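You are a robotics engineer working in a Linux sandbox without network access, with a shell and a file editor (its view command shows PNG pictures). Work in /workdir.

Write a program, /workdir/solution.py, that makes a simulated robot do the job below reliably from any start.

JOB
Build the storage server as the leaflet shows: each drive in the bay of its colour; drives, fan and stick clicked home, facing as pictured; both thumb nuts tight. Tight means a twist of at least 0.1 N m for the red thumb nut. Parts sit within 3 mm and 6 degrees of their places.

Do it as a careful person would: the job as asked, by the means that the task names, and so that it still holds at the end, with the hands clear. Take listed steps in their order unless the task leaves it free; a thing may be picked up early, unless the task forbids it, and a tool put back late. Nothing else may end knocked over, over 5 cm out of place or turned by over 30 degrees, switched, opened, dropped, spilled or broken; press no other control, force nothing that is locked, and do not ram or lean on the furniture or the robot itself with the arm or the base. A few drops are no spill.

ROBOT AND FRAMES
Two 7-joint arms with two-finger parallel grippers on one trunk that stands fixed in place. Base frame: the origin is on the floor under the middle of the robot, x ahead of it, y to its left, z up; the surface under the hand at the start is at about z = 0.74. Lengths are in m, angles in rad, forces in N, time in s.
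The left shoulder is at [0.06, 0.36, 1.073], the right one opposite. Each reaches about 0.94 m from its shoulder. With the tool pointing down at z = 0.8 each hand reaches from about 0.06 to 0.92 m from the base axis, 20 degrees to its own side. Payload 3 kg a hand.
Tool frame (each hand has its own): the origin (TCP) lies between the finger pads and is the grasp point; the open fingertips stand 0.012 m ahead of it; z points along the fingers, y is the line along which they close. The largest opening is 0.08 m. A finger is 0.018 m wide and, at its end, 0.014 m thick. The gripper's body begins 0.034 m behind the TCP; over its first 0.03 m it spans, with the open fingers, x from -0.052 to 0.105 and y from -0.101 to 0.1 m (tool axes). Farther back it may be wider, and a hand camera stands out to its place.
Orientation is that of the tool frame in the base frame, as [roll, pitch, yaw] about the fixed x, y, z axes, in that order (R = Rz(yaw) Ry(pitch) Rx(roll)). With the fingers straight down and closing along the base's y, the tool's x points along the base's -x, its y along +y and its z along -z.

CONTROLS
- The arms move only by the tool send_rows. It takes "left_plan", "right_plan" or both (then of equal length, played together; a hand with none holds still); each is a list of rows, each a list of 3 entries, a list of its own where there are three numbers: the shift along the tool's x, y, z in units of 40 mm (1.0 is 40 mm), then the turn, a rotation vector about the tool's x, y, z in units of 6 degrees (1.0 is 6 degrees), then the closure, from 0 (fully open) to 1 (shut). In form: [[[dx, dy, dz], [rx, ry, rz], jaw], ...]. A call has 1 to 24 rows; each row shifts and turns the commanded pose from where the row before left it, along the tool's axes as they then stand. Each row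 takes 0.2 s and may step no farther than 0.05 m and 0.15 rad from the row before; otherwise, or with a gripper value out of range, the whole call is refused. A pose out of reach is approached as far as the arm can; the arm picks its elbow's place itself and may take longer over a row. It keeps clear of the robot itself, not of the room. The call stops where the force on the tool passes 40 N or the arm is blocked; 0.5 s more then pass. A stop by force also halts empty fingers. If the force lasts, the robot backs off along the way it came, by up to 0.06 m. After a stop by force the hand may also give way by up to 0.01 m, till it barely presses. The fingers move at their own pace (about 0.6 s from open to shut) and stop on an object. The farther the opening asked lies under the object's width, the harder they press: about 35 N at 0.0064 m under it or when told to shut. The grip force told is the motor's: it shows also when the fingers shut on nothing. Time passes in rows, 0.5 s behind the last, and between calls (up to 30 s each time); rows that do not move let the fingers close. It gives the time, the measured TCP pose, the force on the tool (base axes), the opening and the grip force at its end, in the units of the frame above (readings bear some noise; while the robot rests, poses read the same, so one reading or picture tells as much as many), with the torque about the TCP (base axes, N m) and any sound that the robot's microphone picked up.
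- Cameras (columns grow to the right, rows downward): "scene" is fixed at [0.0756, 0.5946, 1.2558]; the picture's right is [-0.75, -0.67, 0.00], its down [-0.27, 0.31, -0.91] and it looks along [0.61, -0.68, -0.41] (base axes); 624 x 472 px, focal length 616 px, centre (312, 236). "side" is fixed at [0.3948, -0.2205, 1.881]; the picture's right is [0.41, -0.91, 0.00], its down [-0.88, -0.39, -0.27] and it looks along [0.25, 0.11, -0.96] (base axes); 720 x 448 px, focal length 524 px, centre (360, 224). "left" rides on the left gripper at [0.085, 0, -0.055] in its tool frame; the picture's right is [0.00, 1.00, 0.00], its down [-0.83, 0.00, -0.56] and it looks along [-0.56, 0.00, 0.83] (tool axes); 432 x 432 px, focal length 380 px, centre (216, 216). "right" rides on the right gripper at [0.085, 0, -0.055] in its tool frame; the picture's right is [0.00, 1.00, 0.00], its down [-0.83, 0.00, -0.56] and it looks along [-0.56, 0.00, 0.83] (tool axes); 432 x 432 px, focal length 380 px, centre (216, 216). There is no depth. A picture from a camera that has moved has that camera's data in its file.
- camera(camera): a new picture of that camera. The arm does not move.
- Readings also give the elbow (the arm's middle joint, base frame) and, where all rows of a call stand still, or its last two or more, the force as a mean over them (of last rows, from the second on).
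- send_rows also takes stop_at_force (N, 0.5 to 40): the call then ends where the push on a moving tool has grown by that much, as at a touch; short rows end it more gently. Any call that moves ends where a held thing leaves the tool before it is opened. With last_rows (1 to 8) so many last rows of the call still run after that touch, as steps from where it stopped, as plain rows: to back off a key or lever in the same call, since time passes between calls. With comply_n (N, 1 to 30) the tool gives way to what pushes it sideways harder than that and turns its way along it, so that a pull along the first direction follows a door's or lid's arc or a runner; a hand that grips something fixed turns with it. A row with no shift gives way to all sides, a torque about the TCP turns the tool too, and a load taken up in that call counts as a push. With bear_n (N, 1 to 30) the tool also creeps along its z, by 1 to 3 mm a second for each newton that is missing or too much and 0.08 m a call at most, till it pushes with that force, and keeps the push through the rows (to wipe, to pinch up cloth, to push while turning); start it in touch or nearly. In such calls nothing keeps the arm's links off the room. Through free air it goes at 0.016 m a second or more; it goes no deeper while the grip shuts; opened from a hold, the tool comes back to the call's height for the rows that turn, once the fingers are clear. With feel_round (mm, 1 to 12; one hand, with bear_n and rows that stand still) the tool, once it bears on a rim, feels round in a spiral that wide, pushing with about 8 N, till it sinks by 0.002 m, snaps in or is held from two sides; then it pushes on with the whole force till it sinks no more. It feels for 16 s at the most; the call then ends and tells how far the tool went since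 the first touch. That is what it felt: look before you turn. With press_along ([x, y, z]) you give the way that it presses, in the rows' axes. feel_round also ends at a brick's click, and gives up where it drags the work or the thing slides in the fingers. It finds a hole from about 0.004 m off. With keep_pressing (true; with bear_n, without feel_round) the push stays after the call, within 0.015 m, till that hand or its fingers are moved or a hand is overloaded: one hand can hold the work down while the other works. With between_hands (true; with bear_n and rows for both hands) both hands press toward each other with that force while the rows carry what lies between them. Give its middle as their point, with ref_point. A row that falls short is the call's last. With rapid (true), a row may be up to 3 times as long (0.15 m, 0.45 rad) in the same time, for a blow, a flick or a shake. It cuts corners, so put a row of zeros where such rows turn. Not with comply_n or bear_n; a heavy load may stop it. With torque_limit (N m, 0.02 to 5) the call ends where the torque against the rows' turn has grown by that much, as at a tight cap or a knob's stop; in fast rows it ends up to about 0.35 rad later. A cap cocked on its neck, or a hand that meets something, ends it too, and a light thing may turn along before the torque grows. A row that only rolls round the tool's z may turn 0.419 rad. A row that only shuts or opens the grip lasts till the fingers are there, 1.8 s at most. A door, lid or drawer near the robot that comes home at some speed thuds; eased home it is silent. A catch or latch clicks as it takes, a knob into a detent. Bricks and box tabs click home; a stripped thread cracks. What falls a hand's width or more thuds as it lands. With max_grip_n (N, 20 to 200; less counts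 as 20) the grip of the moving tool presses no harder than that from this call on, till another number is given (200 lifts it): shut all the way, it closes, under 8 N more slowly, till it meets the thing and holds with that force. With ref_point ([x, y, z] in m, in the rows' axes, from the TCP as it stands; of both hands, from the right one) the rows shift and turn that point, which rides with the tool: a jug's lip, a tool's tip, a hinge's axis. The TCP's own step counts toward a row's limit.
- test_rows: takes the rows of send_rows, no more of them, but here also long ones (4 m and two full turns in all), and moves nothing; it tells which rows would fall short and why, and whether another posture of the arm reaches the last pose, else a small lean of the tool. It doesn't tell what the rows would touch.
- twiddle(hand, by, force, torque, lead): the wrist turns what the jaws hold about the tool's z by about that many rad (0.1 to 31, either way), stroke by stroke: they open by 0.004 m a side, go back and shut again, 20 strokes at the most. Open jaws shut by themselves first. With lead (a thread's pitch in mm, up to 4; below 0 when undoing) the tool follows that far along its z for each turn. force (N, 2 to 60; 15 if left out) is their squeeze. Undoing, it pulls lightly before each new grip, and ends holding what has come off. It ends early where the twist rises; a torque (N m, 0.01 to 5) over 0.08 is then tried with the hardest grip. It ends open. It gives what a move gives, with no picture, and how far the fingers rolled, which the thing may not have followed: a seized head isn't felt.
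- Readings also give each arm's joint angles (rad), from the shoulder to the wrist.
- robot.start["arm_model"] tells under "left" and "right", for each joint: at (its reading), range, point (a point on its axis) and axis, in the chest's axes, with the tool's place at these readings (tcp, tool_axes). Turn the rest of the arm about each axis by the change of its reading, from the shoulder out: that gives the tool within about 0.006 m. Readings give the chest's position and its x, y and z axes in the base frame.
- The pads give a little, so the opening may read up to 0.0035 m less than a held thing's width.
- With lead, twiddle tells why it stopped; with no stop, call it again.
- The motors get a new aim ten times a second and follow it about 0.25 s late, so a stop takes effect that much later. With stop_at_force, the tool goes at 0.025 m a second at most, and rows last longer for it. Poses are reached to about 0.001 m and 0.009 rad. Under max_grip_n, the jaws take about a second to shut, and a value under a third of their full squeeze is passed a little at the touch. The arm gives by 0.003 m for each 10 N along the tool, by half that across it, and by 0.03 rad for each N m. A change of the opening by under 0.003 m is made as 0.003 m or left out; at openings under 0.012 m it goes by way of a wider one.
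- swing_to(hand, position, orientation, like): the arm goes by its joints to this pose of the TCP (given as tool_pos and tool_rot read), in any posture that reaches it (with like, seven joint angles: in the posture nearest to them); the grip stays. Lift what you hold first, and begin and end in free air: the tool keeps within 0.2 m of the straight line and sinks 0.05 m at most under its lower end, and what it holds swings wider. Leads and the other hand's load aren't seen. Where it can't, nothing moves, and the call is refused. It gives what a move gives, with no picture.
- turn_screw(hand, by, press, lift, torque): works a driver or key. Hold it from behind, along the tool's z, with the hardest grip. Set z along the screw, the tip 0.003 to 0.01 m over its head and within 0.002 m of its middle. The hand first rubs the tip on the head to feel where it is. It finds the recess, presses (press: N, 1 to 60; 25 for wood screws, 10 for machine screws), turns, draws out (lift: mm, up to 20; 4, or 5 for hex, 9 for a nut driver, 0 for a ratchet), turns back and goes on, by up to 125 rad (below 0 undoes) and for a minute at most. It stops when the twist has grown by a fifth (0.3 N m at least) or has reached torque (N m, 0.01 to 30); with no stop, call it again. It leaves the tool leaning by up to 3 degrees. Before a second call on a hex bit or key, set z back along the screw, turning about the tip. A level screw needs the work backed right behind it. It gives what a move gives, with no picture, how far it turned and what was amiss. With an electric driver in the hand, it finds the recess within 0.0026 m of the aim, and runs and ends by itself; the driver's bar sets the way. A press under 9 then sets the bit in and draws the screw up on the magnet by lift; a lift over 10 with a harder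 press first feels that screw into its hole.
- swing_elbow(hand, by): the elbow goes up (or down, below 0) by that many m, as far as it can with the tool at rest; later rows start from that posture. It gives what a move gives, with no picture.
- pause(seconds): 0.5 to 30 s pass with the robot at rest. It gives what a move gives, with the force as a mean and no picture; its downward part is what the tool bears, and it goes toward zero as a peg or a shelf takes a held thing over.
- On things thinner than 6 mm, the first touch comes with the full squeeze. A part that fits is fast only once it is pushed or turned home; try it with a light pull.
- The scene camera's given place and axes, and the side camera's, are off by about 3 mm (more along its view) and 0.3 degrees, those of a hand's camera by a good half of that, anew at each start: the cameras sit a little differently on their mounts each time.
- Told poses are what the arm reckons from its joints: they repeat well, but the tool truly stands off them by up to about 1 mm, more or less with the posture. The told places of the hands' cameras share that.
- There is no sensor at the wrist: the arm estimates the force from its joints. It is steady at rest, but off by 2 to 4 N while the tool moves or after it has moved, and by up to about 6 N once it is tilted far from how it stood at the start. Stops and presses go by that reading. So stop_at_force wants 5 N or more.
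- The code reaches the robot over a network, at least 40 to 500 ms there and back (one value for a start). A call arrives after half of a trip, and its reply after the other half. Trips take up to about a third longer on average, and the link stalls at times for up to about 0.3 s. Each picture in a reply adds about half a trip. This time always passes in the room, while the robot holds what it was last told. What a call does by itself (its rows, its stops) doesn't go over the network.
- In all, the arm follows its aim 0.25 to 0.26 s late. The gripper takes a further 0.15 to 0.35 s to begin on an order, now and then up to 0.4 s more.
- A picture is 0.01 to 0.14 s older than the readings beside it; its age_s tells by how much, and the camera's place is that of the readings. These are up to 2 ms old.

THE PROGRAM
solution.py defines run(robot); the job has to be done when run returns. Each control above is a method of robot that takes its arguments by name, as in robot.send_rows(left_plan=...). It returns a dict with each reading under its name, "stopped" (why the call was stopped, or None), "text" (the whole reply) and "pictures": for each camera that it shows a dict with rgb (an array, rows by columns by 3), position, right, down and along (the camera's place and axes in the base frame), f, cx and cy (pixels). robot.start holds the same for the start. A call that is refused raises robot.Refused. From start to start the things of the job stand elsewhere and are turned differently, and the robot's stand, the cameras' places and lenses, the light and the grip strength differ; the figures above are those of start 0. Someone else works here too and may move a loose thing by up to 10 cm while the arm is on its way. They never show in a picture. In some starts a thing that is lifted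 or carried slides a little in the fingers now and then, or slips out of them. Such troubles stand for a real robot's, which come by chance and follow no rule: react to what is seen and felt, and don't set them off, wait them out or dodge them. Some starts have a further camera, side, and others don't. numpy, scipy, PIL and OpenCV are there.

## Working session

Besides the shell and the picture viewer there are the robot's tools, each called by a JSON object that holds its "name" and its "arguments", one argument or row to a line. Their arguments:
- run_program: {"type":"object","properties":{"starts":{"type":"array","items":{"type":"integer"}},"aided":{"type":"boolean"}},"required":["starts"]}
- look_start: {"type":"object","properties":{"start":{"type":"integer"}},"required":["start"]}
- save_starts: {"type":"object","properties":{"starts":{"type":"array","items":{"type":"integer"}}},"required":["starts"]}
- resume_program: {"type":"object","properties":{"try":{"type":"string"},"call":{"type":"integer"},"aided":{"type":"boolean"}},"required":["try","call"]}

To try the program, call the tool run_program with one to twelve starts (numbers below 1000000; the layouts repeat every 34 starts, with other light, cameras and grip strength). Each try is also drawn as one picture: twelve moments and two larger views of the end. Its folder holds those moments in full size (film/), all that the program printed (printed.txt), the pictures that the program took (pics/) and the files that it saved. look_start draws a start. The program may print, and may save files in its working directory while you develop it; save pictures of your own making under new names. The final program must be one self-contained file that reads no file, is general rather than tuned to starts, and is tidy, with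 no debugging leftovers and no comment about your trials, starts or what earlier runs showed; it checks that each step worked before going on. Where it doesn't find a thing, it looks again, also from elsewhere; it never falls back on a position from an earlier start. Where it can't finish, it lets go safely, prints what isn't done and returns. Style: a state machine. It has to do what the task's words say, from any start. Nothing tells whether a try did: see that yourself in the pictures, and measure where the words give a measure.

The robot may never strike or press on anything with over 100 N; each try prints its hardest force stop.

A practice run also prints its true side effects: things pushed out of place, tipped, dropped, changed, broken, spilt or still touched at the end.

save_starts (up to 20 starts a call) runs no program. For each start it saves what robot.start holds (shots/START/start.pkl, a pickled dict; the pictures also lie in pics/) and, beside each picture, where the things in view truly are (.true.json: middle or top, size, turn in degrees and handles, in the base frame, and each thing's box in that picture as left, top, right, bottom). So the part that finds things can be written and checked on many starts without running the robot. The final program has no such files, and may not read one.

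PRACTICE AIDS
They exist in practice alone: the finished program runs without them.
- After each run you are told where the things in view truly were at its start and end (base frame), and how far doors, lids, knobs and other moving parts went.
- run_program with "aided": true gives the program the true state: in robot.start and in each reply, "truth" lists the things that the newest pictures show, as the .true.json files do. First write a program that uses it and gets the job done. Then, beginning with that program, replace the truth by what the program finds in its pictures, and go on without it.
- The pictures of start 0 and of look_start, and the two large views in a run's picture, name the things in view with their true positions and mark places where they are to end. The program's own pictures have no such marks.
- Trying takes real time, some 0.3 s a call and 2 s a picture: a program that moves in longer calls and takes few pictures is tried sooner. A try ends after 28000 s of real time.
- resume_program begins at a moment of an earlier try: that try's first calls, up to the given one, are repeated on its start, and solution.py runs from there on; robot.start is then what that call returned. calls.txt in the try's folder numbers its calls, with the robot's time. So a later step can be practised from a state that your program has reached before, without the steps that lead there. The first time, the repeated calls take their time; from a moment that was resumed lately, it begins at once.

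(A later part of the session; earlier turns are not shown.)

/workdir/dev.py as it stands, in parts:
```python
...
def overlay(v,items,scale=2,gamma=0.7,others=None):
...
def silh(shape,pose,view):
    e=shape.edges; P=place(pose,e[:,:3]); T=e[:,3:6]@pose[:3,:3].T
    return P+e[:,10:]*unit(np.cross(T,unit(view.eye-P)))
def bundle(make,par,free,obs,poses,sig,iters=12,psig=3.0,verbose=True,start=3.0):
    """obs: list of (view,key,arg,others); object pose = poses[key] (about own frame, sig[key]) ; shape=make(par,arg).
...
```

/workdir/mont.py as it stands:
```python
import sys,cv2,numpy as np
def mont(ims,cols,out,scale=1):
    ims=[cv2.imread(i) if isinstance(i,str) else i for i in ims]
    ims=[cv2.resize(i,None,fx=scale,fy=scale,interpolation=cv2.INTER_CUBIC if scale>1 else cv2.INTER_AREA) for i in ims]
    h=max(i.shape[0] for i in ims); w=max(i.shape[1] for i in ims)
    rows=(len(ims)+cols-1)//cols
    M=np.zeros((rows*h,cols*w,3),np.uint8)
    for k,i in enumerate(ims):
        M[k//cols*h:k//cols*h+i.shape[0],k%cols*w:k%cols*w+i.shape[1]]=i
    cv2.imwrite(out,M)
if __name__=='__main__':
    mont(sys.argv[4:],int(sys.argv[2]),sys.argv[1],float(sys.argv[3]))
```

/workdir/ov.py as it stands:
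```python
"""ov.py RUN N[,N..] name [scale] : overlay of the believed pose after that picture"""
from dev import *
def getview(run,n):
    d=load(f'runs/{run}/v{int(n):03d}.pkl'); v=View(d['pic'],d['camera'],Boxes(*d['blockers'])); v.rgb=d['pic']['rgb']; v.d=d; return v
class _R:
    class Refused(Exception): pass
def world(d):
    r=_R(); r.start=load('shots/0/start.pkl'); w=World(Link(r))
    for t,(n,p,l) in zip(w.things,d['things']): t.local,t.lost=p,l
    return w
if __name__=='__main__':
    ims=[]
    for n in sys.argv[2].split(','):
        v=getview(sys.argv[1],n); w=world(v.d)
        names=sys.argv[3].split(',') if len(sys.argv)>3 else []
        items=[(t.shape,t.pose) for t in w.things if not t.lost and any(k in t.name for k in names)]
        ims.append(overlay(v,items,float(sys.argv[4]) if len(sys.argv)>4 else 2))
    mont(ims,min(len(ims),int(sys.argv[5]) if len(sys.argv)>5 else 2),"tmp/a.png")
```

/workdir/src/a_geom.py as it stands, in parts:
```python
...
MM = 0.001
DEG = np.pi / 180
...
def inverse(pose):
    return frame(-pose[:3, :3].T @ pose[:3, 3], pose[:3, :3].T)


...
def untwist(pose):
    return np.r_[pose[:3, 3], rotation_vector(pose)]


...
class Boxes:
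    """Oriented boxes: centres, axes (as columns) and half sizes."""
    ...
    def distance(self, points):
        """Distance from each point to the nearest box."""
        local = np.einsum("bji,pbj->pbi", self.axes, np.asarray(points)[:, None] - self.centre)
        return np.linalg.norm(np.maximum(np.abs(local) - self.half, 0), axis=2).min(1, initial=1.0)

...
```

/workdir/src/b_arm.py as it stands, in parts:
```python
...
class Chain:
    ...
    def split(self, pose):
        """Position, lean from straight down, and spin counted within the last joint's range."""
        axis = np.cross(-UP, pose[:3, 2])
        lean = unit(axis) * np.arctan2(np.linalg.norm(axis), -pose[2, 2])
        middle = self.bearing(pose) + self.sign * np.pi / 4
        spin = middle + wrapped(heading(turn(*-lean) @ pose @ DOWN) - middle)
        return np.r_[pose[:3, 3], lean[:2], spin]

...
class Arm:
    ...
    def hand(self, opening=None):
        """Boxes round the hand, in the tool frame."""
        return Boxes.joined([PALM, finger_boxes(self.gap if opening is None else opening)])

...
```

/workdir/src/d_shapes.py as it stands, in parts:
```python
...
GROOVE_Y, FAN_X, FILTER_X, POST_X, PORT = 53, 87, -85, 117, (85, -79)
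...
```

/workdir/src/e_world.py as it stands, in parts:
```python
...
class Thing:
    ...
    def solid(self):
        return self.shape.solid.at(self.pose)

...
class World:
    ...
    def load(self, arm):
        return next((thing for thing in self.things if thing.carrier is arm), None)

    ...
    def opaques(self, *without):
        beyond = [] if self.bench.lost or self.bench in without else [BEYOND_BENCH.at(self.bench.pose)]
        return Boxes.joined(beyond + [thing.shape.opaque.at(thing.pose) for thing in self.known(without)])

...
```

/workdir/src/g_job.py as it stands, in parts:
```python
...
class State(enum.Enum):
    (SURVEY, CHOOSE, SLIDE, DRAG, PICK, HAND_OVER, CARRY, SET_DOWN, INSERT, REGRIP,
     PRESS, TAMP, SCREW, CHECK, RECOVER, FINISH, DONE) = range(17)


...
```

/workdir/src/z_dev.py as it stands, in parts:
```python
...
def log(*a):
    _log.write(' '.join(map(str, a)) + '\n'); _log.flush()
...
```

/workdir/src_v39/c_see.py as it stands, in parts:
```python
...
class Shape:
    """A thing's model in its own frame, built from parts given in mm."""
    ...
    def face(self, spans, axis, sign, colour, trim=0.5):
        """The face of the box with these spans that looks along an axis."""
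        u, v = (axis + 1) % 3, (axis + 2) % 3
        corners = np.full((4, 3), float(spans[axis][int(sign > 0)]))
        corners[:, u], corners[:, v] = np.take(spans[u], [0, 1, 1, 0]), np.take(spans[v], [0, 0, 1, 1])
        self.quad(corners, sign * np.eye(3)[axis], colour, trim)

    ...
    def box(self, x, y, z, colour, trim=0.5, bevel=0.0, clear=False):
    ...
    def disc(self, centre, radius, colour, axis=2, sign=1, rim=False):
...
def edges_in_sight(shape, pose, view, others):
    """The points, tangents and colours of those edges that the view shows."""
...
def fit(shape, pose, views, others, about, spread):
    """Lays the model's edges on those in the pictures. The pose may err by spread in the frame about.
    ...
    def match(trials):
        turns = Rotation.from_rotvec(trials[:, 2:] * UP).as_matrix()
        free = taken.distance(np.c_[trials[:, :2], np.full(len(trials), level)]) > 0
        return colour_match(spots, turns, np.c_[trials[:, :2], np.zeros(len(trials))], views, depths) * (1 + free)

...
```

View /workdir/tmp/a.png

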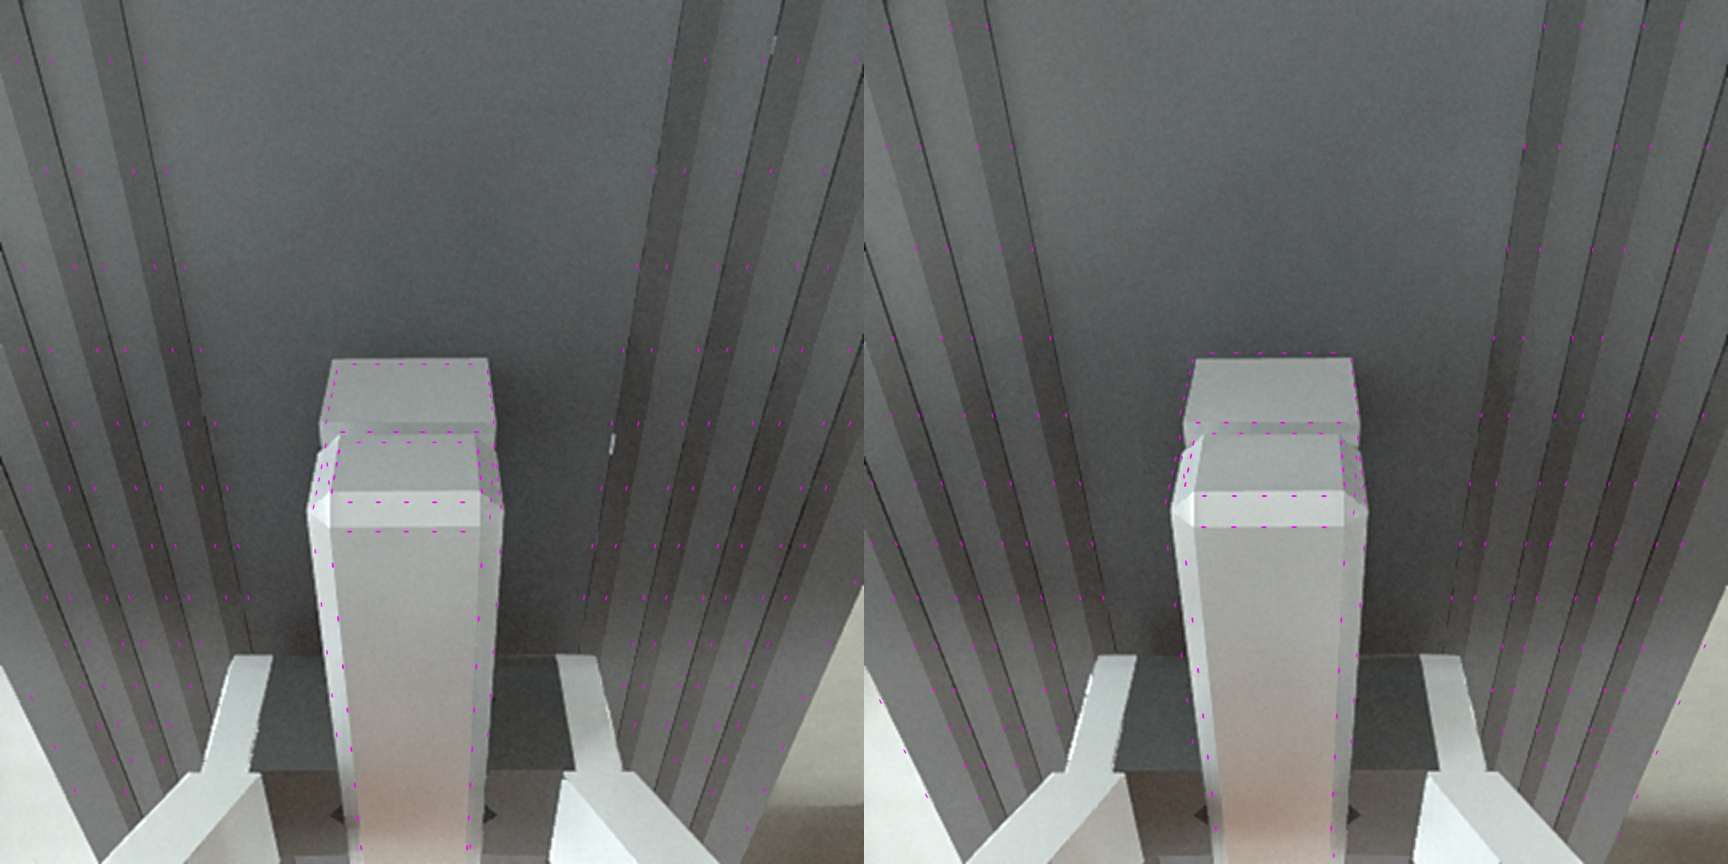

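```bash
cd /workdir && cat src/d_shapes.py; cat dev.py | head -60; cat rs.py
```

```text
# ---------------------------------------------------------------- the things

def finger_shape(opening):
    """The edges of both fingers that the hand's own camera sees."""
    lines = [((9, 1.5, 9.2), (9, 14, 9.2)), ((9, 9.3, -6.1), (9, 9.3, 9.2)), ((9, 14.35, -6.1), (9, 14.35, 9.2)),
             ((9, 0, -6.1), (9, 9, -6.1)), ((9, 8.2, -6.1), (-8.4, 8.2, -6.1)), ((-8.4, 0, -6.1), (-8.4, 8, -6.1)),
             ((9, -0.1, -6.1), (9, -0.1, 0.5)), ((9, -0.1, -6.1), (2.5, -0.1, -6.1)),
             ((-8.4, -0.1, -6.1), (-2.5, -0.1, -6.1)), ((9, 16.2, -7), (10, 22.6, -18))]
    shape = Shape()
    for ends, sign in itertools.product(lines, (-1, 1)):
        shape.line(*(np.add(ends, [0, opening / 2 / MM, 0]) * [1, sign, 1]), (0.7, 0, -0.7), "any")
    return shape


DECK = 28
BAYS = {"blue": 48, "green": 16, "yellow": -16, "red": -48}
GROOVE_Y, FAN_X, FILTER_X, POST_X, PORT = 53, 87, -85, 117, (85, -79)
POST_TOP, STUD_TOP, LID_THICKNESS = 132.5, 144, 3
CHASSIS_BASE = Boxes.spanning([(-129, 129), (-93, 65), (0, DECK)])
SERVER = Boxes.spanning([[(-129, 129), (-58, 58), (0, 150)], [(-45, 45), (-8, 8), (150, 161)]])


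def chassis_shape():
    shape = Shape("green")
    shape.box((-130, 130), (-94.2, 65.9), (0, DECK), "light", trim=9)
    for colour, x in BAYS.items():
        shape.pocket(x, 0, (11.1, 38.6), (DECK, 62), 3.3, colour, colour)
    for sign in (-1, 1):
        shape.pocket(0, sign * GROOVE_Y, (103.4, 4.8), (DECK, 44), 2.2, "dark", "dark")
        shape.cylinder(sign * POST_X, 0, (DECK, POST_TOP), 5.4, "light")
        shape.cylinder(sign * POST_X, 0, (POST_TOP, STUD_TOP), 2.4, "light")
    shape.pocket(FAN_X, 0, (15.9, 43.5), (DECK, 44), 3, "dark", "any")
    shape.pocket(FILTER_X, 0, (6.3, 43.5), (DECK, 46), 2.6, "dark", "dark")
    shape.pocket(*PORT, (9.4, 5.65), (DECK, 37), 3.1, "any", "any")
    return shape


def drive_shape(colour):
    """The body with its connector, its tape, its label and its board."""
    shape = Shape(colour, 0.7 * DEG)
    shape.box((-7.5, 7.5), (-35, 35), (10, 100), "light")
    shape.spots = shape.spots[(shape.spots[:, 3] > -0.5) | (shape.spots[:, 2] > 52 * MM)]
    shape.box((-5.8, 5.8), (-34.5, 34.5), (0, 10), "any")
    shape.box((-7.7, 7.7), (-35.2, -5.3), (86, 100.2), colour)
    shape.face([(0, 7.7), (-29, 29), (31, 82)], 0, 1, "any")
    shape.line((7.7, -29, 72), (7.7, 29, 72), X, colour)
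    shape.add_spots(np.linspace((7.7, -26, 77), (7.7, 26, 77), 6), X, colour)
    shape.face([(-7.7, 0), (-30, 30), (11, 50)], 0, -1, "any")
    return shape


def fan_shape():
    shape = Shape("dark", 3 * DEG)
    shape.box((-12.5, 12.5), (-40, 40), (0, 80), "dark")
    shape.spots = shape.spots[shape.spots[:, 3] < 0.5]
    shape.add_spots(np.array([(12.5, y * a, 40 + z * b) for y, z in ((38, 29), (29, 38), (31, 31))
                              for a, b in itertools.product((-1, 1), repeat=2)]), (1, 0, 0), "dark")
    shape.disc((12.8, 0, 40), 13.9, "light", axis=0)
    shape.disc((-12.8, 0, 40), 13.9, "dark", axis=0, sign=-1)
    for x, y, z in itertools.product((-1, 1), repeat=3):
        shape.disc((12.8 * x, 35.6 * y, 40 + 35.6 * z), 3, "any", axis=0, sign=x)
    return shape


def blade_match(pose, views, others):
    """How well the fan's seven blades stand as they should in this pose. They alone tell which edge is its top."""
    radius, angle = (grid.ravel() for grid in np.meshgrid(np.arange(18, 36) * MM, np.arange(84) * 2 * np.pi / 84))
    points = place(pose, np.c_[np.full(len(angle), 6 * MM), radius * np.cos(angle), 0.04 + radius * np.sin(angle)])
    facing = [view for view in views if unit(view.eye - points[0]) @ pose[:3, 0] > 0.7 and view.shows(points[::5], pose[:3, 0], others).all()]
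    return sum(np.mean(np.log(sample(view.root, view.project(points)[0]).mean(1)) * np.cos(7 * angle - 40 * DEG)) for view in facing)


def filter_shape():
    shape = Shape("orange", 1 * DEG)
    shape.box((-3, 3), (-40, 40), (0, 96), "orange")
    shape.spots = shape.spots[np.abs(shape.spots[:, 3]) < 0.5]
    for sign in (-1, 1):
        shape.face([(-3, 3), (-33.7, 33.7), (7, 79)], 0, sign, "dark")
        shape.add_spots(np.array([(3 * sign, y, 88) for y in (-30, -10, 10, 30)]), (sign, 0, 0), "orange")
    return shape


def panel_shape():
    shape = Shape(lean=1.2 * DEG)
    shape.box((-100, 100), (-1.5, 1.5), (0, 102), "any", clear=True)
    return shape


def lid_shape(shape, z=0):
    """Adds the lid, with its handle, holes and vents, to a shape at this height."""
    top = z + LID_THICKNESS
    shape.box((-129, 129), (-58, 58), (z, top), "grey")
    shape.box((-45, 45), (-8, 8), (z + 16, z + 28), "light", bevel=1.7)
    for sign in (-1, 1):
        shape.box(sorted((33 * sign, 45 * sign)), (-8, 8), (top, z + 16), "light")
        shape.disc((POST_X * sign, 0, top), 2.8, "any")
        for y in (24, 32, 40, 48):
            shape.face([(-80, 80), (sign * y - 1.5, sign * y + 1.5), (z, top + 0.1)], 2, 1, "any")
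    return shape


def server_shape():
    """The chassis under its lid. Glare on the panels hides what is between them."""
    shape = lid_shape(chassis_shape(), POST_TOP)
    shape.block([(-100, 100), (-GROOVE_Y, GROOVE_Y), (DECK, 130)])
    return shape


def nut_shape():
    shape = Shape("red")
    shape.cylinder(0, 0, (0, 13.2), 8.58, "red")
    shape.block(((-7, 7), (-7, 7), (13.2, 15)), None)
    shape.disc((0, 0, 15), 7.15, "red")
    shape.disc((0, 0, 0), 2.6, "any", sign=-1)
    for angle in np.arange(0, 360, 30) * DEG:
        outward = np.array([np.cos(angle), np.sin(angle), 0])
        shape.add_spots(8.8 * outward + np.outer([3, 10.5], UP), outward, "red")
    return shape


def hole_match(pose, views, others):
    """How well a nut's ends look as they should in this pose: the open one dark in its middle, the capped one plain."""
    circle = np.array([[np.cos(angle), np.sin(angle), 0] for angle in np.arange(8) * np.pi / 4])
    match = 0.0
    for view, (z, sign) in itertools.product(views, ((0, -1), (15, 1))):
        points, normal = place(pose, (np.r_[circle, 5 * circle] + z * UP) * MM), sign * pose[:3, 2]
        if unit(view.eye - points[0]) @ normal > 0.3 and view.shows(points, normal, others).all():
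            light = sample(view.root, view.project(points)[0])[:, 0]
            match += sign * (light[:8].min() / np.median(light[8:]) - 0.9)
    return match


def stick_shape():
    shape = Shape("purple", 1.5 * DEG)
    shape.box((-9, 9), (-4.5, 4.5), (12, 42), "purple", bevel=1.7)
    shape.box((-6, 6), (-2.25, 2.25), (0, 12), "any")
    return shape


PANEL_SLOTS = (-24.4, 24.4)


def rack_shape():
    shape = Shape()
    shape.box((-100, 95), (-50, 171), (0, 4), "light")
    for x in (-70.5, -23.5, 23.5, 70.5):
        shape.pocket(x, 0, (11.1, 38.6), (4, 24), 2.8, "any", "any")
    shape.pocket(-10.5, 115, (6.5, 43.5), (4, 22), 2.8, "any", "any")
    shape.pocket(54.5, 115, (15.9, 43.5), (4, 16), 2.8, "any", "any")
    shape.pocket(-70.5, 100, (9.4, 5.65), (4, 12), 2.8, "any", "any")
    return shape


def panel_rack_shape():
    shape = Shape()
    shape.box((-120.3, 120.3), (-50, 50), (0, 3), "light")
    for y in PANEL_SLOTS:
        shape.pocket(0, y, (103.8, 4.9), (3, 20), 3.2, "any", "any")
    return shape


def leaflet_shape():
    """The leaning face, with its bottom edge along x, and the room behind it."""
    shape = Shape()
    depth, height = 170, 265
    normal = unit(np.array([0, -height, depth]))
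    shape.quad([(-210, 0, 3), (210, 0, 3), (210, depth, height), (-210, depth, height)], normal, "beige")
    shape.add_spots(np.linspace((-200, 8, 17), (200, 8, 17), 20), UP, "beige")
    lean = turn(x=-np.arctan2(depth, height))
    shape.solid = shape.opaque = Boxes.spanning([(-210, 210), (0.5, 120), (-60, np.hypot(depth, height))]).at(lean)
    return shape


BENCH_HALF_WIDTH, BENCH_DEPTH = 520, 600


def bench_shape():
    """The top, with its near edge along x."""
    shape = Shape()
    shape.face([(-BENCH_HALF_WIDTH, BENCH_HALF_WIDTH), (0, BENCH_DEPTH), (0, 0)], 2, 1, "any")
    shape.edges, shape.spots = shape.edges[shape.edges[:, 1] < 0.4], shape.spots[shape.spots[:, 1] < 0.25]
    shape.solid = Boxes.spanning([(-BENCH_HALF_WIDTH, BENCH_HALF_WIDTH), (0, BENCH_DEPTH), (-60, 0)])
    return shape


BEYOND_BENCH = Boxes.spanning([[(-1500, 1500), (-900, 3), (-1, 8)], [(BENCH_HALF_WIDTH, 1500), (-900, 900), (-1, 30)],
                               [(-1500, -BENCH_HALF_WIDTH), (-900, 900), (-1, 30)]])
"""offline helpers"""
import glob,pickle,sys,time,json
_src=''.join(open(f).read() for f in sorted(glob.glob('/workdir/src/[a-y]_*.py')))
exec(compile(_src,'all','exec'))
np.set_printoptions(precision=2,suppress=True,linewidth=180)
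def load(f): return pickle.load(open(f,'rb'))
def toolof(p):
    return frame(p['position'],np.transpose([p['right'],p['down'],p['along']]))@inverse(CAMERA)
def mkview(p,offset=(0,0,0),gap=0.08):
    T=toolof(p)
    v=View(p,T@shift(*offset)@CAMERA,finger_boxes(gap).grown(0.002).at(T)); v.rgb=p['rgb']; v.tool=T
    return v
def overlay(v,items,scale=2,gamma=0.7,others=None):
    im=cv2.resize(np.ascontiguousarray(v.rgb[:,:,::-1]),None,fx=scale,fy=scale,interpolation=cv2.INTER_CUBIC)
    im=(255*(im/255.)**gamma).astype(np.uint8)
    allb=Boxes.joined([s.opaque.at(p) for s,p in items]+([others] if others is not None else []))
    for shape,pose in items:
        e=shape.edges
        P=place(pose,e[:,:3]);T=e[:,3:6]@pose[:3,:3].T;N=e[:,6:9]@pose[:3,:3].T
        te=unit(v.eye-P);N=np.where(e[:,10:]>0,te,N);P=P+e[:,10:]*unit(np.cross(T,te))
        sh=v.shows(P,N,allb)
        a=v.project(P[sh])[0];b=unit(v.project(P[sh]+MM*T[sh])[0]-a)
        for p,t in zip(a,b):
            q=(p+0.5)*scale-0.5
            cv2.line(im,tuple(np.rint((q-2*t)*16).astype(int)),tuple(np.rint((q+2*t)*16).astype(int)),(255,0,255),1,cv2.LINE_AA,4)
    return im
from mont import mont
def crop(rgb,x0,y0,x1,y1,s=5,gamma=0.6):
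    im=cv2.resize(np.ascontiguousarray(rgb[y0:y1,x0:x1,::-1]),None,fx=s,fy=s,interpolation=cv2.INTER_CUBIC); return (255*(im/255.)**gamma).astype(np.uint8)
import re
_m=re.search(r'def edge_evidence.*?\n    return .*?\n',_src,re.S).group(0)
exec(re.sub(r'\n    return .*\n','\n    return locals()\n',_m).replace('def edge_evidence','def evidence_locals'))
def silh(shape,pose,view):
    e=shape.edges; P=place(pose,e[:,:3]); T=e[:,3:6]@pose[:3,:3].T
    return P+e[:,10:]*unit(np.cross(T,unit(view.eye-P)))
def bundle(make,par,free,obs,poses,sig,iters=12,psig=3.0,verbose=True,start=3.0):
    """obs: list of (view,key,arg,others); object pose = poses[key] (about own frame, sig[key]) ; shape=make(par,arg).
    key may be a tuple of keys -> product of poses"""
    par=dict(par); par0=dict(par); keys=list(poses); d={k:np.zeros(6) for k in keys}; n=len(free)+6*len(keys)
    def P(ks,dd):
        T=np.eye(4)
        for k in ks: T=T@poses[k]@twist(dd[k]*sig[k])
        return T
    for it in range(iters):
        s2=max(1.0,start*0.7**it)**2*1.2
        H=np.zeros((n,n)); b=np.zeros(n); tot=0;cnt=0;rms=[]
        cache={}
        for v,ks,arg,others in obs:
            if arg not in cache: cache[arg]=[make(par,arg)]+[make({**par,f:par[f]+0.01},arg) for f in free]
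            sh=cache[arg]; T=P(ks,d)
            L=evidence_locals(sh[0],T,v,others,T,np.zeros(6))
            shown=L['shown']; out=L['outward']
            if not shown.any(): continue
            pl=np.take_along_axis(L['places'],L['best'],1); w=np.take_along_axis(L['weights'],L['best'],1)
            pull=w*np.exp(-pl**2/s2); pull*=pull/(pull.sum(1,keepdims=True)+1e-9)
            W=pull.sum(1); r=(pull*pl).sum(1)/(W+1e-9)
            J=np.zeros((len(W),n)); base=L['pixels']
            for i,s in enumerate(sh[1:]):
                if len(s.edges)==len(sh[0].edges): J[:,i]=((v.project(silh(s,T,v)[shown])[0]-base)*out).sum(1)/0.01
            for k in ks:
"""restore a Build offline from sNNN.pkl"""
from dev import *
from ov import getview
class R:
    class Refused(Exception): pass
def restore(run,n,start=0):
    s=load(glob.glob(f'runs/{run}*/s{n:03d}.pkl')[0]); r=R(); r.start=s.get('readings') or load(f'shots/{start}/start.pkl')
    b=Build(r); w=b.world
    for th,(local,lost,car) in zip(w.things,s['things']):
        th.gripped,th.local,th.lost,th.carrier=local,local,lost,{None:None,'chassis':w.chassis,'left':w.arms[0],'right':w.arms[1]}[car]
    for th,f in zip(w.things,s.get('fallen',())): th.fallen,th.origin=f
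    for x,d in zip(b.steps,s['done']): x.done=d
    for a,(o,op,wd) in zip(w.arms,s['arms']): a.camera_offset,a.opening,a.width=o,op,wd
    b.aligned=s['aligned']; b.thing=None if s['thing'] is None else w.things[s['thing']]
    return b
def P(T): return f"({T[0,3]*1000:.1f},{T[1,3]*1000:.1f},{(T[2,3]-BENCH_Z)*1000:.1f} h{heading(T)/DEG:.1f} l{np.arccos(np.clip(abs(T[2,2]),0,1))/DEG:.1f})"
```

```bash
cd /workdir && sed -n 60,90p dev.py; grep -n -B3 "gauge lid" runs/040_start1094/log.txt | cut -c1-100 | head -8
```

```text
            for k in ks:
                for j in range(6):
                    dd=dict(d); dd[k]=d[k]+0.01*np.eye(6)[j]
                    J[:,len(free)+6*keys.index(k)+j]=((v.project(silh(sh[0],P(ks,dd),v)[shown])[0]-base)*out).sum(1)/0.01
            H+=(J.T*W)@J; b+=J.T@(W*r); tot+=W.sum(); cnt+=len(W); rms.append((W*r*r).sum())
        pr=np.r_[np.full(len(free),1/psig**2),np.ones(6*len(keys))]
        x=np.r_[[par[f]-par0[f] for f in free],np.concatenate([d[k] for k in keys])]
        H+=np.diag(pr); st=np.linalg.solve(H,b-pr*x)
        for i,f in enumerate(free): par[f]+=st[i]
        for i,k in enumerate(keys): d[k]=d[k]+st[len(free)+6*i:][:6]
    sd=np.sqrt(np.diag(np.linalg.inv(H)))
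    if verbose:
        print('share %.3f rms %.2f'%(tot/cnt,np.sqrt(sum(rms)/tot)))
        print('  '.join(f'{f}={par[f]:.2f}±{sd[i]:.2f}' for i,f in enumerate(free)))
    return par,{k:poses[k]@twist(d[k]*sig[k]) for k in keys},{k:d[k]*sig[k] for k in keys}
def calib(ps):
    vs=[]
    for p in ps:
        q=dict(p); q['position']=CAMERA[:3,3]
        for j,n in enumerate(('right','down','along')): q[n]=CAMERA[:3,j]
        vs.append(View(q,CAMERA,Boxes()))
    T,sh=fit(finger_shape(ps[0].get('gap',0.08)),np.eye(4),vs,Boxes(),CAMERA,[1.5*MM,1.5*MM,3*MM,0.01*DEG,0.01*DEG,0.01*DEG])
    return -T[:3,3],sh
649-   #405 t1172 r 24  p[691.8 -39.7 177.3] F[ 1.7  2.2 -4.9] gap15.9/34 
650-   #406 t1175 r 10  p[611.7  19.9 190.8] F[ 1.2  1.5 -4.2] gap15.9/34 
651-   #407 picture right
652:      gauge lid 0.64  (611.7,18.2,171.3 h-91.9 l0.0) d[2.8 0.3 2.7][-0.1  0.1  0. ] 0.2s
653-   #408 t1177 r 4 {'stop_at_force': 8} p[610.8  24.  168.5] F[ 0.1  0.5 -4.7] gap15.9/34 
654-   #409 picture right
655:      gauge lid 0.64  (610.9,22.4,148.8 h-92.0 l0.0) d[0. 0. 0.][-0. -0. -0.] 0.2s
--
```

```bash
cd /workdir && cat > tmp/lidcal.py <<'EOF'
from dev import *
from ov import getview
import re
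def make(p,arg):
    s=Shape('grey'); top=p['th']
    s.box((-p['lx'],p['lx']),(-p['ly'],p['ly']),(0,top),'grey')
    s.box((-p['hx'],p['hx']),(-p['hy'],p['hy']),(p['h0'],p['h1']),'light',bevel=p['bev'])
    for sign in (-1,1):
        s.box(sorted((p['li']*sign,p['lo']*sign)),(-p['lw'],p['lw']),(top,p['h0']),'light')
        s.disc((POST_X*sign,0,top),2.8,'any')
        for y in (24,32,40,48): s.face([(-80,80),(sign*y-p['vw'],sign*y+p['vw']),(0,top+0.1)],2,1,'any')
    return s
par=dict(th=3,lx=129,ly=58,hx=45,hy=8,h0=16,h1=28,bev=1.7,li=33,lo=45,lw=8,vw=1.5)
obs=[];poses={};sig={};hand=[]
for run in sorted(glob.glob('runs/0[34][0789]_*'))[-30:]:
    L=open(run+'/log.txt').read().split('\n'); r=run[5:]
    i=[k for k,l in enumerate(L) if 'gauge lid' in l]
    if not i or any('DROP lid' in l for l in L): continue
    n=int(re.search(r'#(\d+)',L[i[0]-1]).group(1)); j=[k for k,l in enumerate(L[:i[0]]) if 'locate lid True' in l][-2:]
    ns=[int(re.search(r'#(\d+)',L[k-1]).group(1)) for k in j]
    v=getview(r,n); T=[p for nm,p,l in v.d['things'] if nm=='lid'][0]
    if abs(v.d['tool'][2,2])<0.95: continue
    poses[r+'h']=T; sig[r+'h']=np.array([0.7*MM,0.3*MM,0.5*MM,0.3*DEG,0.3*DEG,0.4*DEG]); obs.append((v,(r+'h',),0,Boxes())); hand.append(r+'h')
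    for m in ns:
        v=getview(r,m); T=[p for nm,p,l in getview(r,ns[1]).d['things'] if nm=='lid'][0]
        k=r+str(m); poses[k]=T; sig[k]=np.array([1.5*MM,1.5*MM,0.7*MM,0.2*DEG,0.2*DEG,0.5*DEG]); obs.append((v,(k,),0,Boxes()))
    if len(hand)>=14: break
print(len(hand))
p,P2,d=bundle(make,par,['hx','hy','h0','h1','bev','li','lo','lw','vw','lx','ly'],obs,poses,sig,iters=10,start=6)
for k in hand: print(k,d[k][:3]*1000,d[k][3:]/DEG)
ims=[overlay(o[0],[(make(p,0),P2[o[1][0]])],2) for o in obs[:4]]
mont(ims,2,'tmp/a.png')
EOF
time PYTHONPATH=$PYTHONPATH:. python tmp/lidcal.py
```

```text
14Traceback (most recent call last):
  File "/workdir/tmp/lidcal.py", line 29, in <module>
    p,P2,d=bundle(make,par,['hx','hy','h0','h1','bev','li','lo','lw','vw','lx','ly'],obs,poses,sig,iters=10,start=6)
           ~~~~~~^^^^^^^^^^^^^^^^^^^^^^^^^^^^^^^^^^^^^^^^^^^^^^^^^^^^^^^^^^^^^^^^^^^^^^^^^^^^^^^^^^^^^^^^^^^^^^^^^^^
  File "/workdir/dev.py", line 52, in bundle
    shown=L['shown']; out=L['outward']
          ~^^^^^^^^^
KeyError: 'shown'

real	0m6.256s
user	0m5.479s
sys	0m0.488s
```

```bash
cd /workdir && python - <<'EOF'
s=open('dev.py').read()
s=s.replace("shown=L['shown']; out=L['outward']","shown=shown_mask(sh[0],T,v,others); out=L['outward']")
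s=s.replace("def silh(","_m=re.search(r'def edges_in_sight.*?\\n    return .*?\\n',_src,re.S).group(0)\nexec(re.sub(r'\\n    return .*\\n','\\n    return shown\\n',_m).replace('def edges_in_sight','def shown_mask'))\ndef silh(")
open('dev.py','w').write(s)
EOF
time PYTHONPATH=$PYTHONPATH:. python tmp/lidcal.py
```

```text
14
share 0.733 rms 0.32
hx=45.38±0.03  hy=8.14±0.01  h0=14.86±0.05  h1=26.76±0.05  bev=1.70±3.00  li=15.28±0.88  lo=45.42±0.05  lw=8.17±0.01  vw=1.50±3.00  lx=128.55±0.10  ly=57.92±0.02
038_start1071h [ 0.81 -0.01  2.03] [-0.01  0.12 -0.14]
039_start1074h [ 0.03 -0.15  2.96] [-0.36 -0.1   0.1 ]
039_start1075h [1.07 0.04 1.6 ] [ 0.22 -0.39  0.01]
039_start1076h [1.17 0.08 2.21] [ 0.22 -0.24  0.18]
039_start1078h [ 0.13 -0.06  0.39] [-0.   -0.27  0.32]
039_start1079h [-1.02 -0.13 -0.9 ] [-0.51 -0.44 -0.25]
039_start1080h [ 0.8  -0.02  1.6 ] [ 0.13 -0.38 -0.02]
039_start1082h [ 0.55 -0.01  1.62] [-0.06  0.18  0.14]
039_start1083h [0.37 0.01 1.59] [ 0.14 -0.31  0.12]
039_start1084h [ 0.07 -0.02  0.66] [-0.14 -0.23 -0.18]
040_start1086h [ 0.55 -0.05  1.78] [ 0.07 -0.09 -0.02]
040_start1087h [ 0.64 -0.12  1.79] [-0.14  0.02 -0.18]
040_start1088h [0.61 0.09 2.  ] [ 0.28 -0.18 -0.02]
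040_start1089h [0.33 0.09 1.74] [ 0.26 -0.03  0.18]
real	0m10.470s
user	0m14.141s
sys	0m0.452s
```

```bash
cd /workdir && python - <<'EOF'
import json,glob
for f in glob.glob('shots/0/pics/*scene*.true.json')[:1]:
    d=json.load(open(f))
    for t in (d if isinstance(d,list) else d.get('things',d)):
        if 'lid' in str(t)[:60]: print(t)
EOF
sed -i "s/\['hx','hy','h0','h1','bev','li','lo','lw','vw','lx','ly'\]/['th','hx','hy','h0','h1','lo','lw','lx','ly']/; s/for k in hand: print/for k in list(d)[:12]: print/" tmp/lidcal.py; PYTHONPATH=$PYTHONPATH:. python tmp/lidcal.py
```

```text
{'name': 'server lid', 'centre': [0.815, -0.464, 0.754], 'size': [0.258, 0.116, 0.028], 'yaw': 74.0, 'tilt': 0, 'foot_top_z': [0.74, 0.768], 'box': [315, 192, 437, 232]}
14
share 0.697 rms 0.37
th=3.00±3.00  hx=45.31±0.03  hy=7.79±0.01  h0=15.03±0.05  h1=26.39±0.06  lo=45.47±0.05  lw=8.15±0.01  lx=128.52±0.10  ly=57.92±0.02
038_start1071h [ 0.81 -0.01  2.06] [-0.01  0.17 -0.14]
038_start1071281 [ 0.24 -0.03  2.14] [ 0.03 -0.05 -0.  ]
038_start1071283 [0.28 0.47 2.08] [ 0.11 -0.01 -0.01]
039_start1074h [ 0.1  -0.14  2.93] [-0.36 -0.05  0.09]
039_start1074372 [ 0.1  -0.09  1.47] [-0.01 -0.    0.  ]
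039_start1074374 [-0.18 -0.18  1.64] [-0.09 -0.02  0.02]
039_start1075h [1.03 0.04 1.57] [ 0.29 -0.34  0.02]
039_start1075277 [ 0.17 -0.01  1.86] [ 0.04 -0.06  0.  ]
039_start1075279 [-0.23  0.08  1.91] [-0.04 -0.09 -0.02]
039_start1076h [1.18 0.07 2.21] [ 0.27 -0.22  0.18]
039_start1076275 [ 0.18 -0.03  2.05] [ 0.06 -0.04 -0.  ]
039_start1076277 [0.02 0.35 2.45] [ 0.07 -0.03  0.03]
```

View /workdir/tmp/a.png

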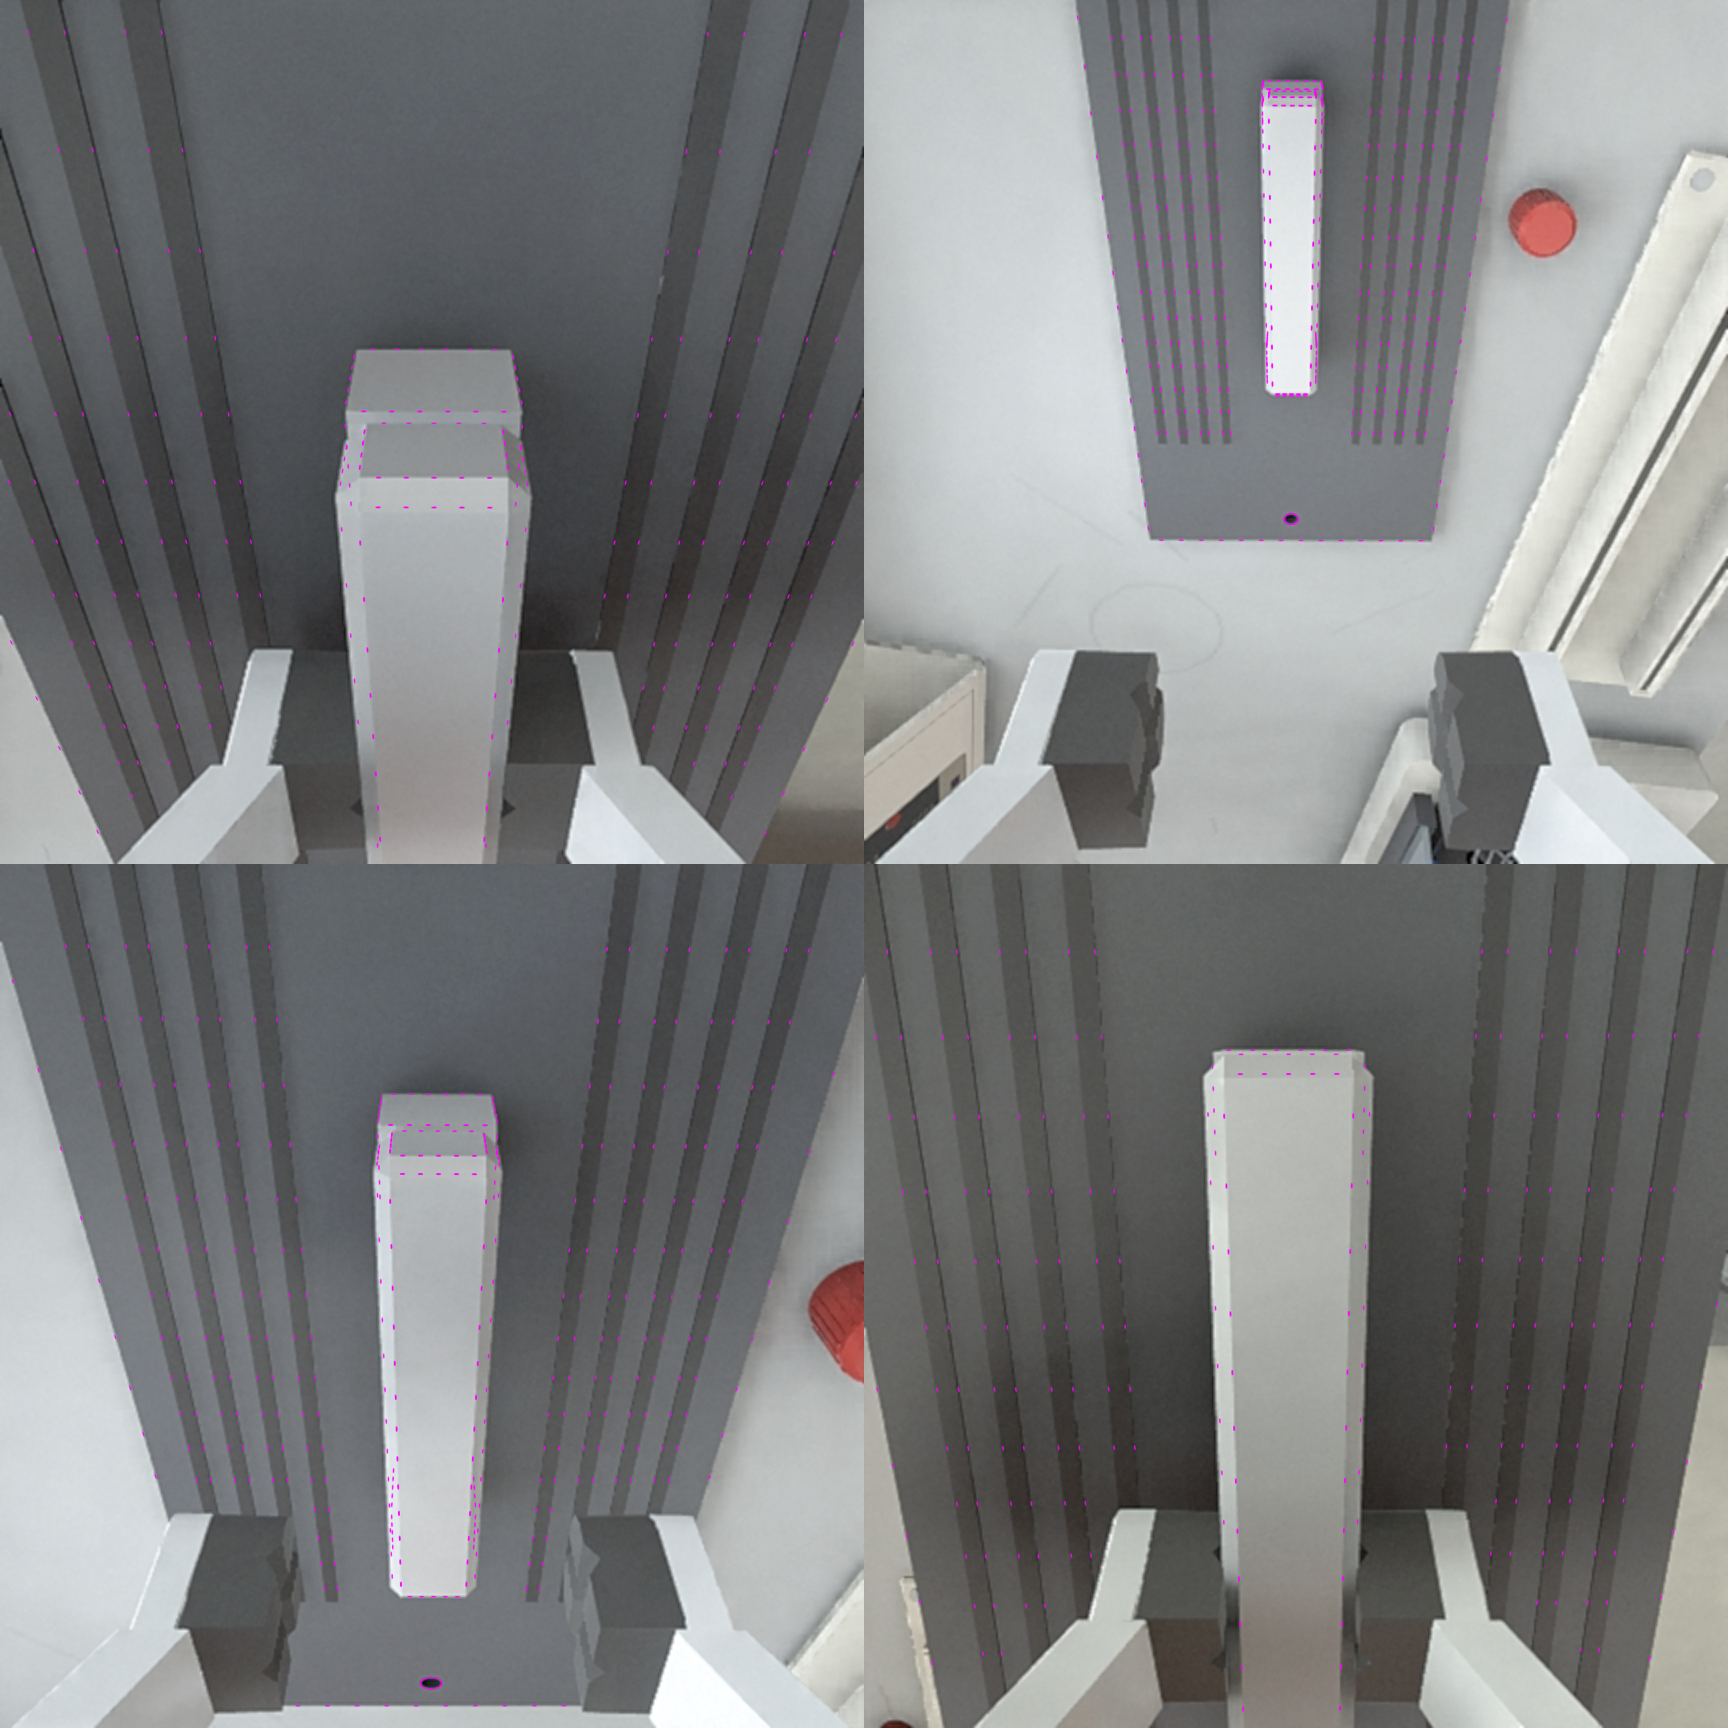

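```bash
cd /workdir && grep -n "BENCH_Z =" src/*.py; cat > tmp/ins.py <<'EOF'
import glob,re,collections,numpy as np,sys
st=collections.defaultdict(list); cz=[]
for run in sorted(sum((glob.glob(f'runs/{a}') for a in sys.argv[1:]),[])):
    L=open(run+'/log.txt').read().split('\n')
    for i,l in enumerate(L):
        m=re.match(r'\s+refine chassis ([\d.]+)\s+\(([-\d.]+),([-\d.]+),([-\d.]+)',l)
        if m and float(m[1])>0.5: cz.append(float(m[4]))
        if l.startswith('INSERT'):
            name=l.split()[-1]; j=i+1; blk=[]
            while j<len(L) and L[j].startswith(' '): blk.append(L[j]); j+=1
            fr=[re.search(r'first touch: \[([^\]]*)\]',b) for b in blk if 'feel_round' in b]
            g=[re.search(r'd\[([^\]]*)\]',x) for x in L[max(i-9,0):i] if 'gauge' in x]
            st[name].append((bool(fr), L[j].startswith('TROUBLE') or L[j].startswith('REGRIP'), [np.array(f[1].split(','),float)*1000 for f in fr if f], sum(np.array(x[1].split(),float) for x in g if x)))
for k,v in st.items():
    print(k,len(v),'feel',sum(x[0] for x in v),'miss',sum(x[1] for x in v))
    if k in('nut','stick','lid'): print('   ',' '.join(str(np.round(x[2][0],1)) for x in v if x[2]))
print('chassis z',np.mean(cz),np.std(cz))
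EOF
python tmp/ins.py '03[789]*' '040*'
```

```text
src/a_geom.py:16:BENCH_Z = 0.74
drive 164 feel 38 miss 0
fan 49 feel 0 miss 8
filter 35 feel 0 miss 0
panel 72 feel 0 miss 1
lid 36 feel 15 miss 2
    [-1.2 -0.2 -6.3] [-4.9  2.8 -0.9] [-5.3  0.1 -0.9] [-0.2 -0.9 -8.9] [-1.5 -0.4  0. ] [  0.4  -2.6 -12.1] [ -0.2  -2.3 -12.1] [-0.4 -1.3 -0.1] [ 0.5 -1.5  0. ] [-2.2 -0.2 -6.2] [ -0.2  -2.8 -12. ] [-0.2 -1.5 -6. ] [  1.4  -2.2 -12.1] [ -0.4  -2.5 -12. ] [ 1.1 -0.8 -6. ]
nut 42 feel 9 miss 1
    [ 0.3  1.1 -3.3] [-0.7  0.   0.1] [-0.5 -0.2 -2.7] [-3.1 -0.6 -3.5] [-0.2  4.7 -3.9] [-1.9 -1.5 -3.4] [ 0.  -0.1 -0.1] [-0.3 -0.3 -2.6] [-2.4  4.5 -3.7]
stick 19 feel 12 miss 1
    [-1.7 -0.2 -2.9] [-1.9  0.6 -3.1] [-0.8 -0.2 -1.6] [-2.1  0.4 -3.1] [-3.8  0.1 -1.5] [ 1.  -0.6 -0.9] [-6.   0.3 -4.2] [ -6.8  -5.4 -10.6] [ 0.5  3.5 -6.8] [ 0.5 -0.7 -1. ] [-1.1  0.5 -1.1] [-3.8  1.7 -2.9]
chassis z 0.7310344827586207 0.4991099603349152
```

```bash
cd /workdir && for r in runs/039*; do grep -A9 "^TAMP dust" $r/log.txt | grep "force': 14" | head -1 | sed 's/.*p\[/p[/' | cut -c1-70; done; cat > tmp/zb.py <<'EOF'
from dev import *
from ov import getview, world
import re,collections
res=collections.defaultdict(list)
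for run in sorted(glob.glob('runs/039*'))+sorted(glob.glob('runs/038*')):
    L=open(run+'/log.txt').read().split('\n'); r=run[5:]; fresh=False
    for i,l in enumerate(L):
        if l.startswith('PICK'): fresh=True
        if l.startswith('HAND_OVER'): fresh=False
        if 'gauge' in l and fresh and 'panel' not in l:
            fresh=False; n=int(re.search(r'#(\d+)',L[i-1]).group(1)); v=getview(r,n); w=world(v.d); tool=v.d['tool']
            th=min(w.parts,key=lambda t:t.solid.distance([tool[:3,3]])[0])
            if tool[2,2]>-0.9 or len(res[th.name.split()[-1]])>=30: continue
            p,s=fit(th.shape,th.pose,[v],w.opaques(th),tool,[1.2*MM,0.3*MM,1.5*MM,0.3*DEG,0.4*DEG+min(th.shape.lean,DEG),0.4*DEG])
            q,s2=fit(th.shape,th.pose,[v],w.opaques(th),tool,[1.2*MM,0.3*MM,0.1*MM,0.3*DEG,0.4*DEG+min(th.shape.lean,DEG),0.4*DEG])
            d=lambda p: untwist(inverse(tool)@p@inverse(th.pose)@tool)*np.repeat([1000,1/DEG],3)
            res[th.name.split()[-1]].append(np.r_[d(p),s,d(q)[[0,4]],s2])
for k,v in res.items(): print(k,len(v),'\n  ',np.median(v,0),'\n  ',np.std(v,0))
EOF
PYTHONPATH=$PYTHONPATH:. python tmp/zb.py
```

```text
p[615.1 -44.4 136.1] F[-1.2 -1.3 14.1] gap0.3/1 
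p[663.8   7.2 136.3] F[-1.1  1.2 10.6] gap0.0/27 
p[668.9   2.9 137.2] F[-2.3 -0.9  9.7] gap0.0/22 
p[666.1 -42.3 135.8] F[-5.9 -1.6  9.9] gap0.0/21 
p[617.1  57.  136.3] F[ 1.1  3.  11.7] gap0.0/27 
p[666.2   9.  136.6] F[ 0.3  4.4 11.9] gap0.0/23 
p[621.   54.  136.4] F[-0.8 -1.1 11.1] gap0.0/22 
p[609.5 103.4 137.6] F[-2.9  1.3 12.9] gap0.0/33 
p[614.    4.6 137.7] F[0.4 0.3 9.4] gap0.0/0 
p[671.4 -49.1 137. ] F[-1.8 -1.6 11.1] gap0.0/22 
p[663.2 -43.7 136.5] F[ 1.  -0.3 10. ] gap0.0/32 
nut 30 
   [ 0.18  0.01 -0.07 -0.01  0.48  0.    0.56  0.02  0.54  0.55] 
   [0.84 0.07 0.73 0.09 0.48 0.02 0.06 0.64 0.47 0.06]
drive 30 
   [-0.11 -0.08  0.1  -0.09  0.59 -0.    0.73 -0.06  0.61  0.73] 
   [0.6  0.08 0.33 0.21 0.35 0.3  0.05 0.57 0.42 0.05]
fan 14 
   [ 0.24  0.01 -0.27  0.23 -0.11 -0.02  0.8   0.09  0.07  0.78] 
   [0.35 0.07 0.61 0.33 0.29 0.15 0.1  0.57 0.55 0.12]
filter 15 
   [ 0.23 -0.01 -0.11  0.09 -0.76 -0.03  0.89  0.02 -0.42  0.88] 
   [0.73 0.04 0.7  0.28 1.16 0.07 0.06 0.61 1.09 0.06]
lid 12 
   [ 1.72 -0.13 -1.73 -0.11  0.17 -0.03  0.63  1.05  0.73  0.51] 
   [0.7  0.21 0.91 0.26 0.31 0.12 0.13 0.72 0.73 0.11]
```

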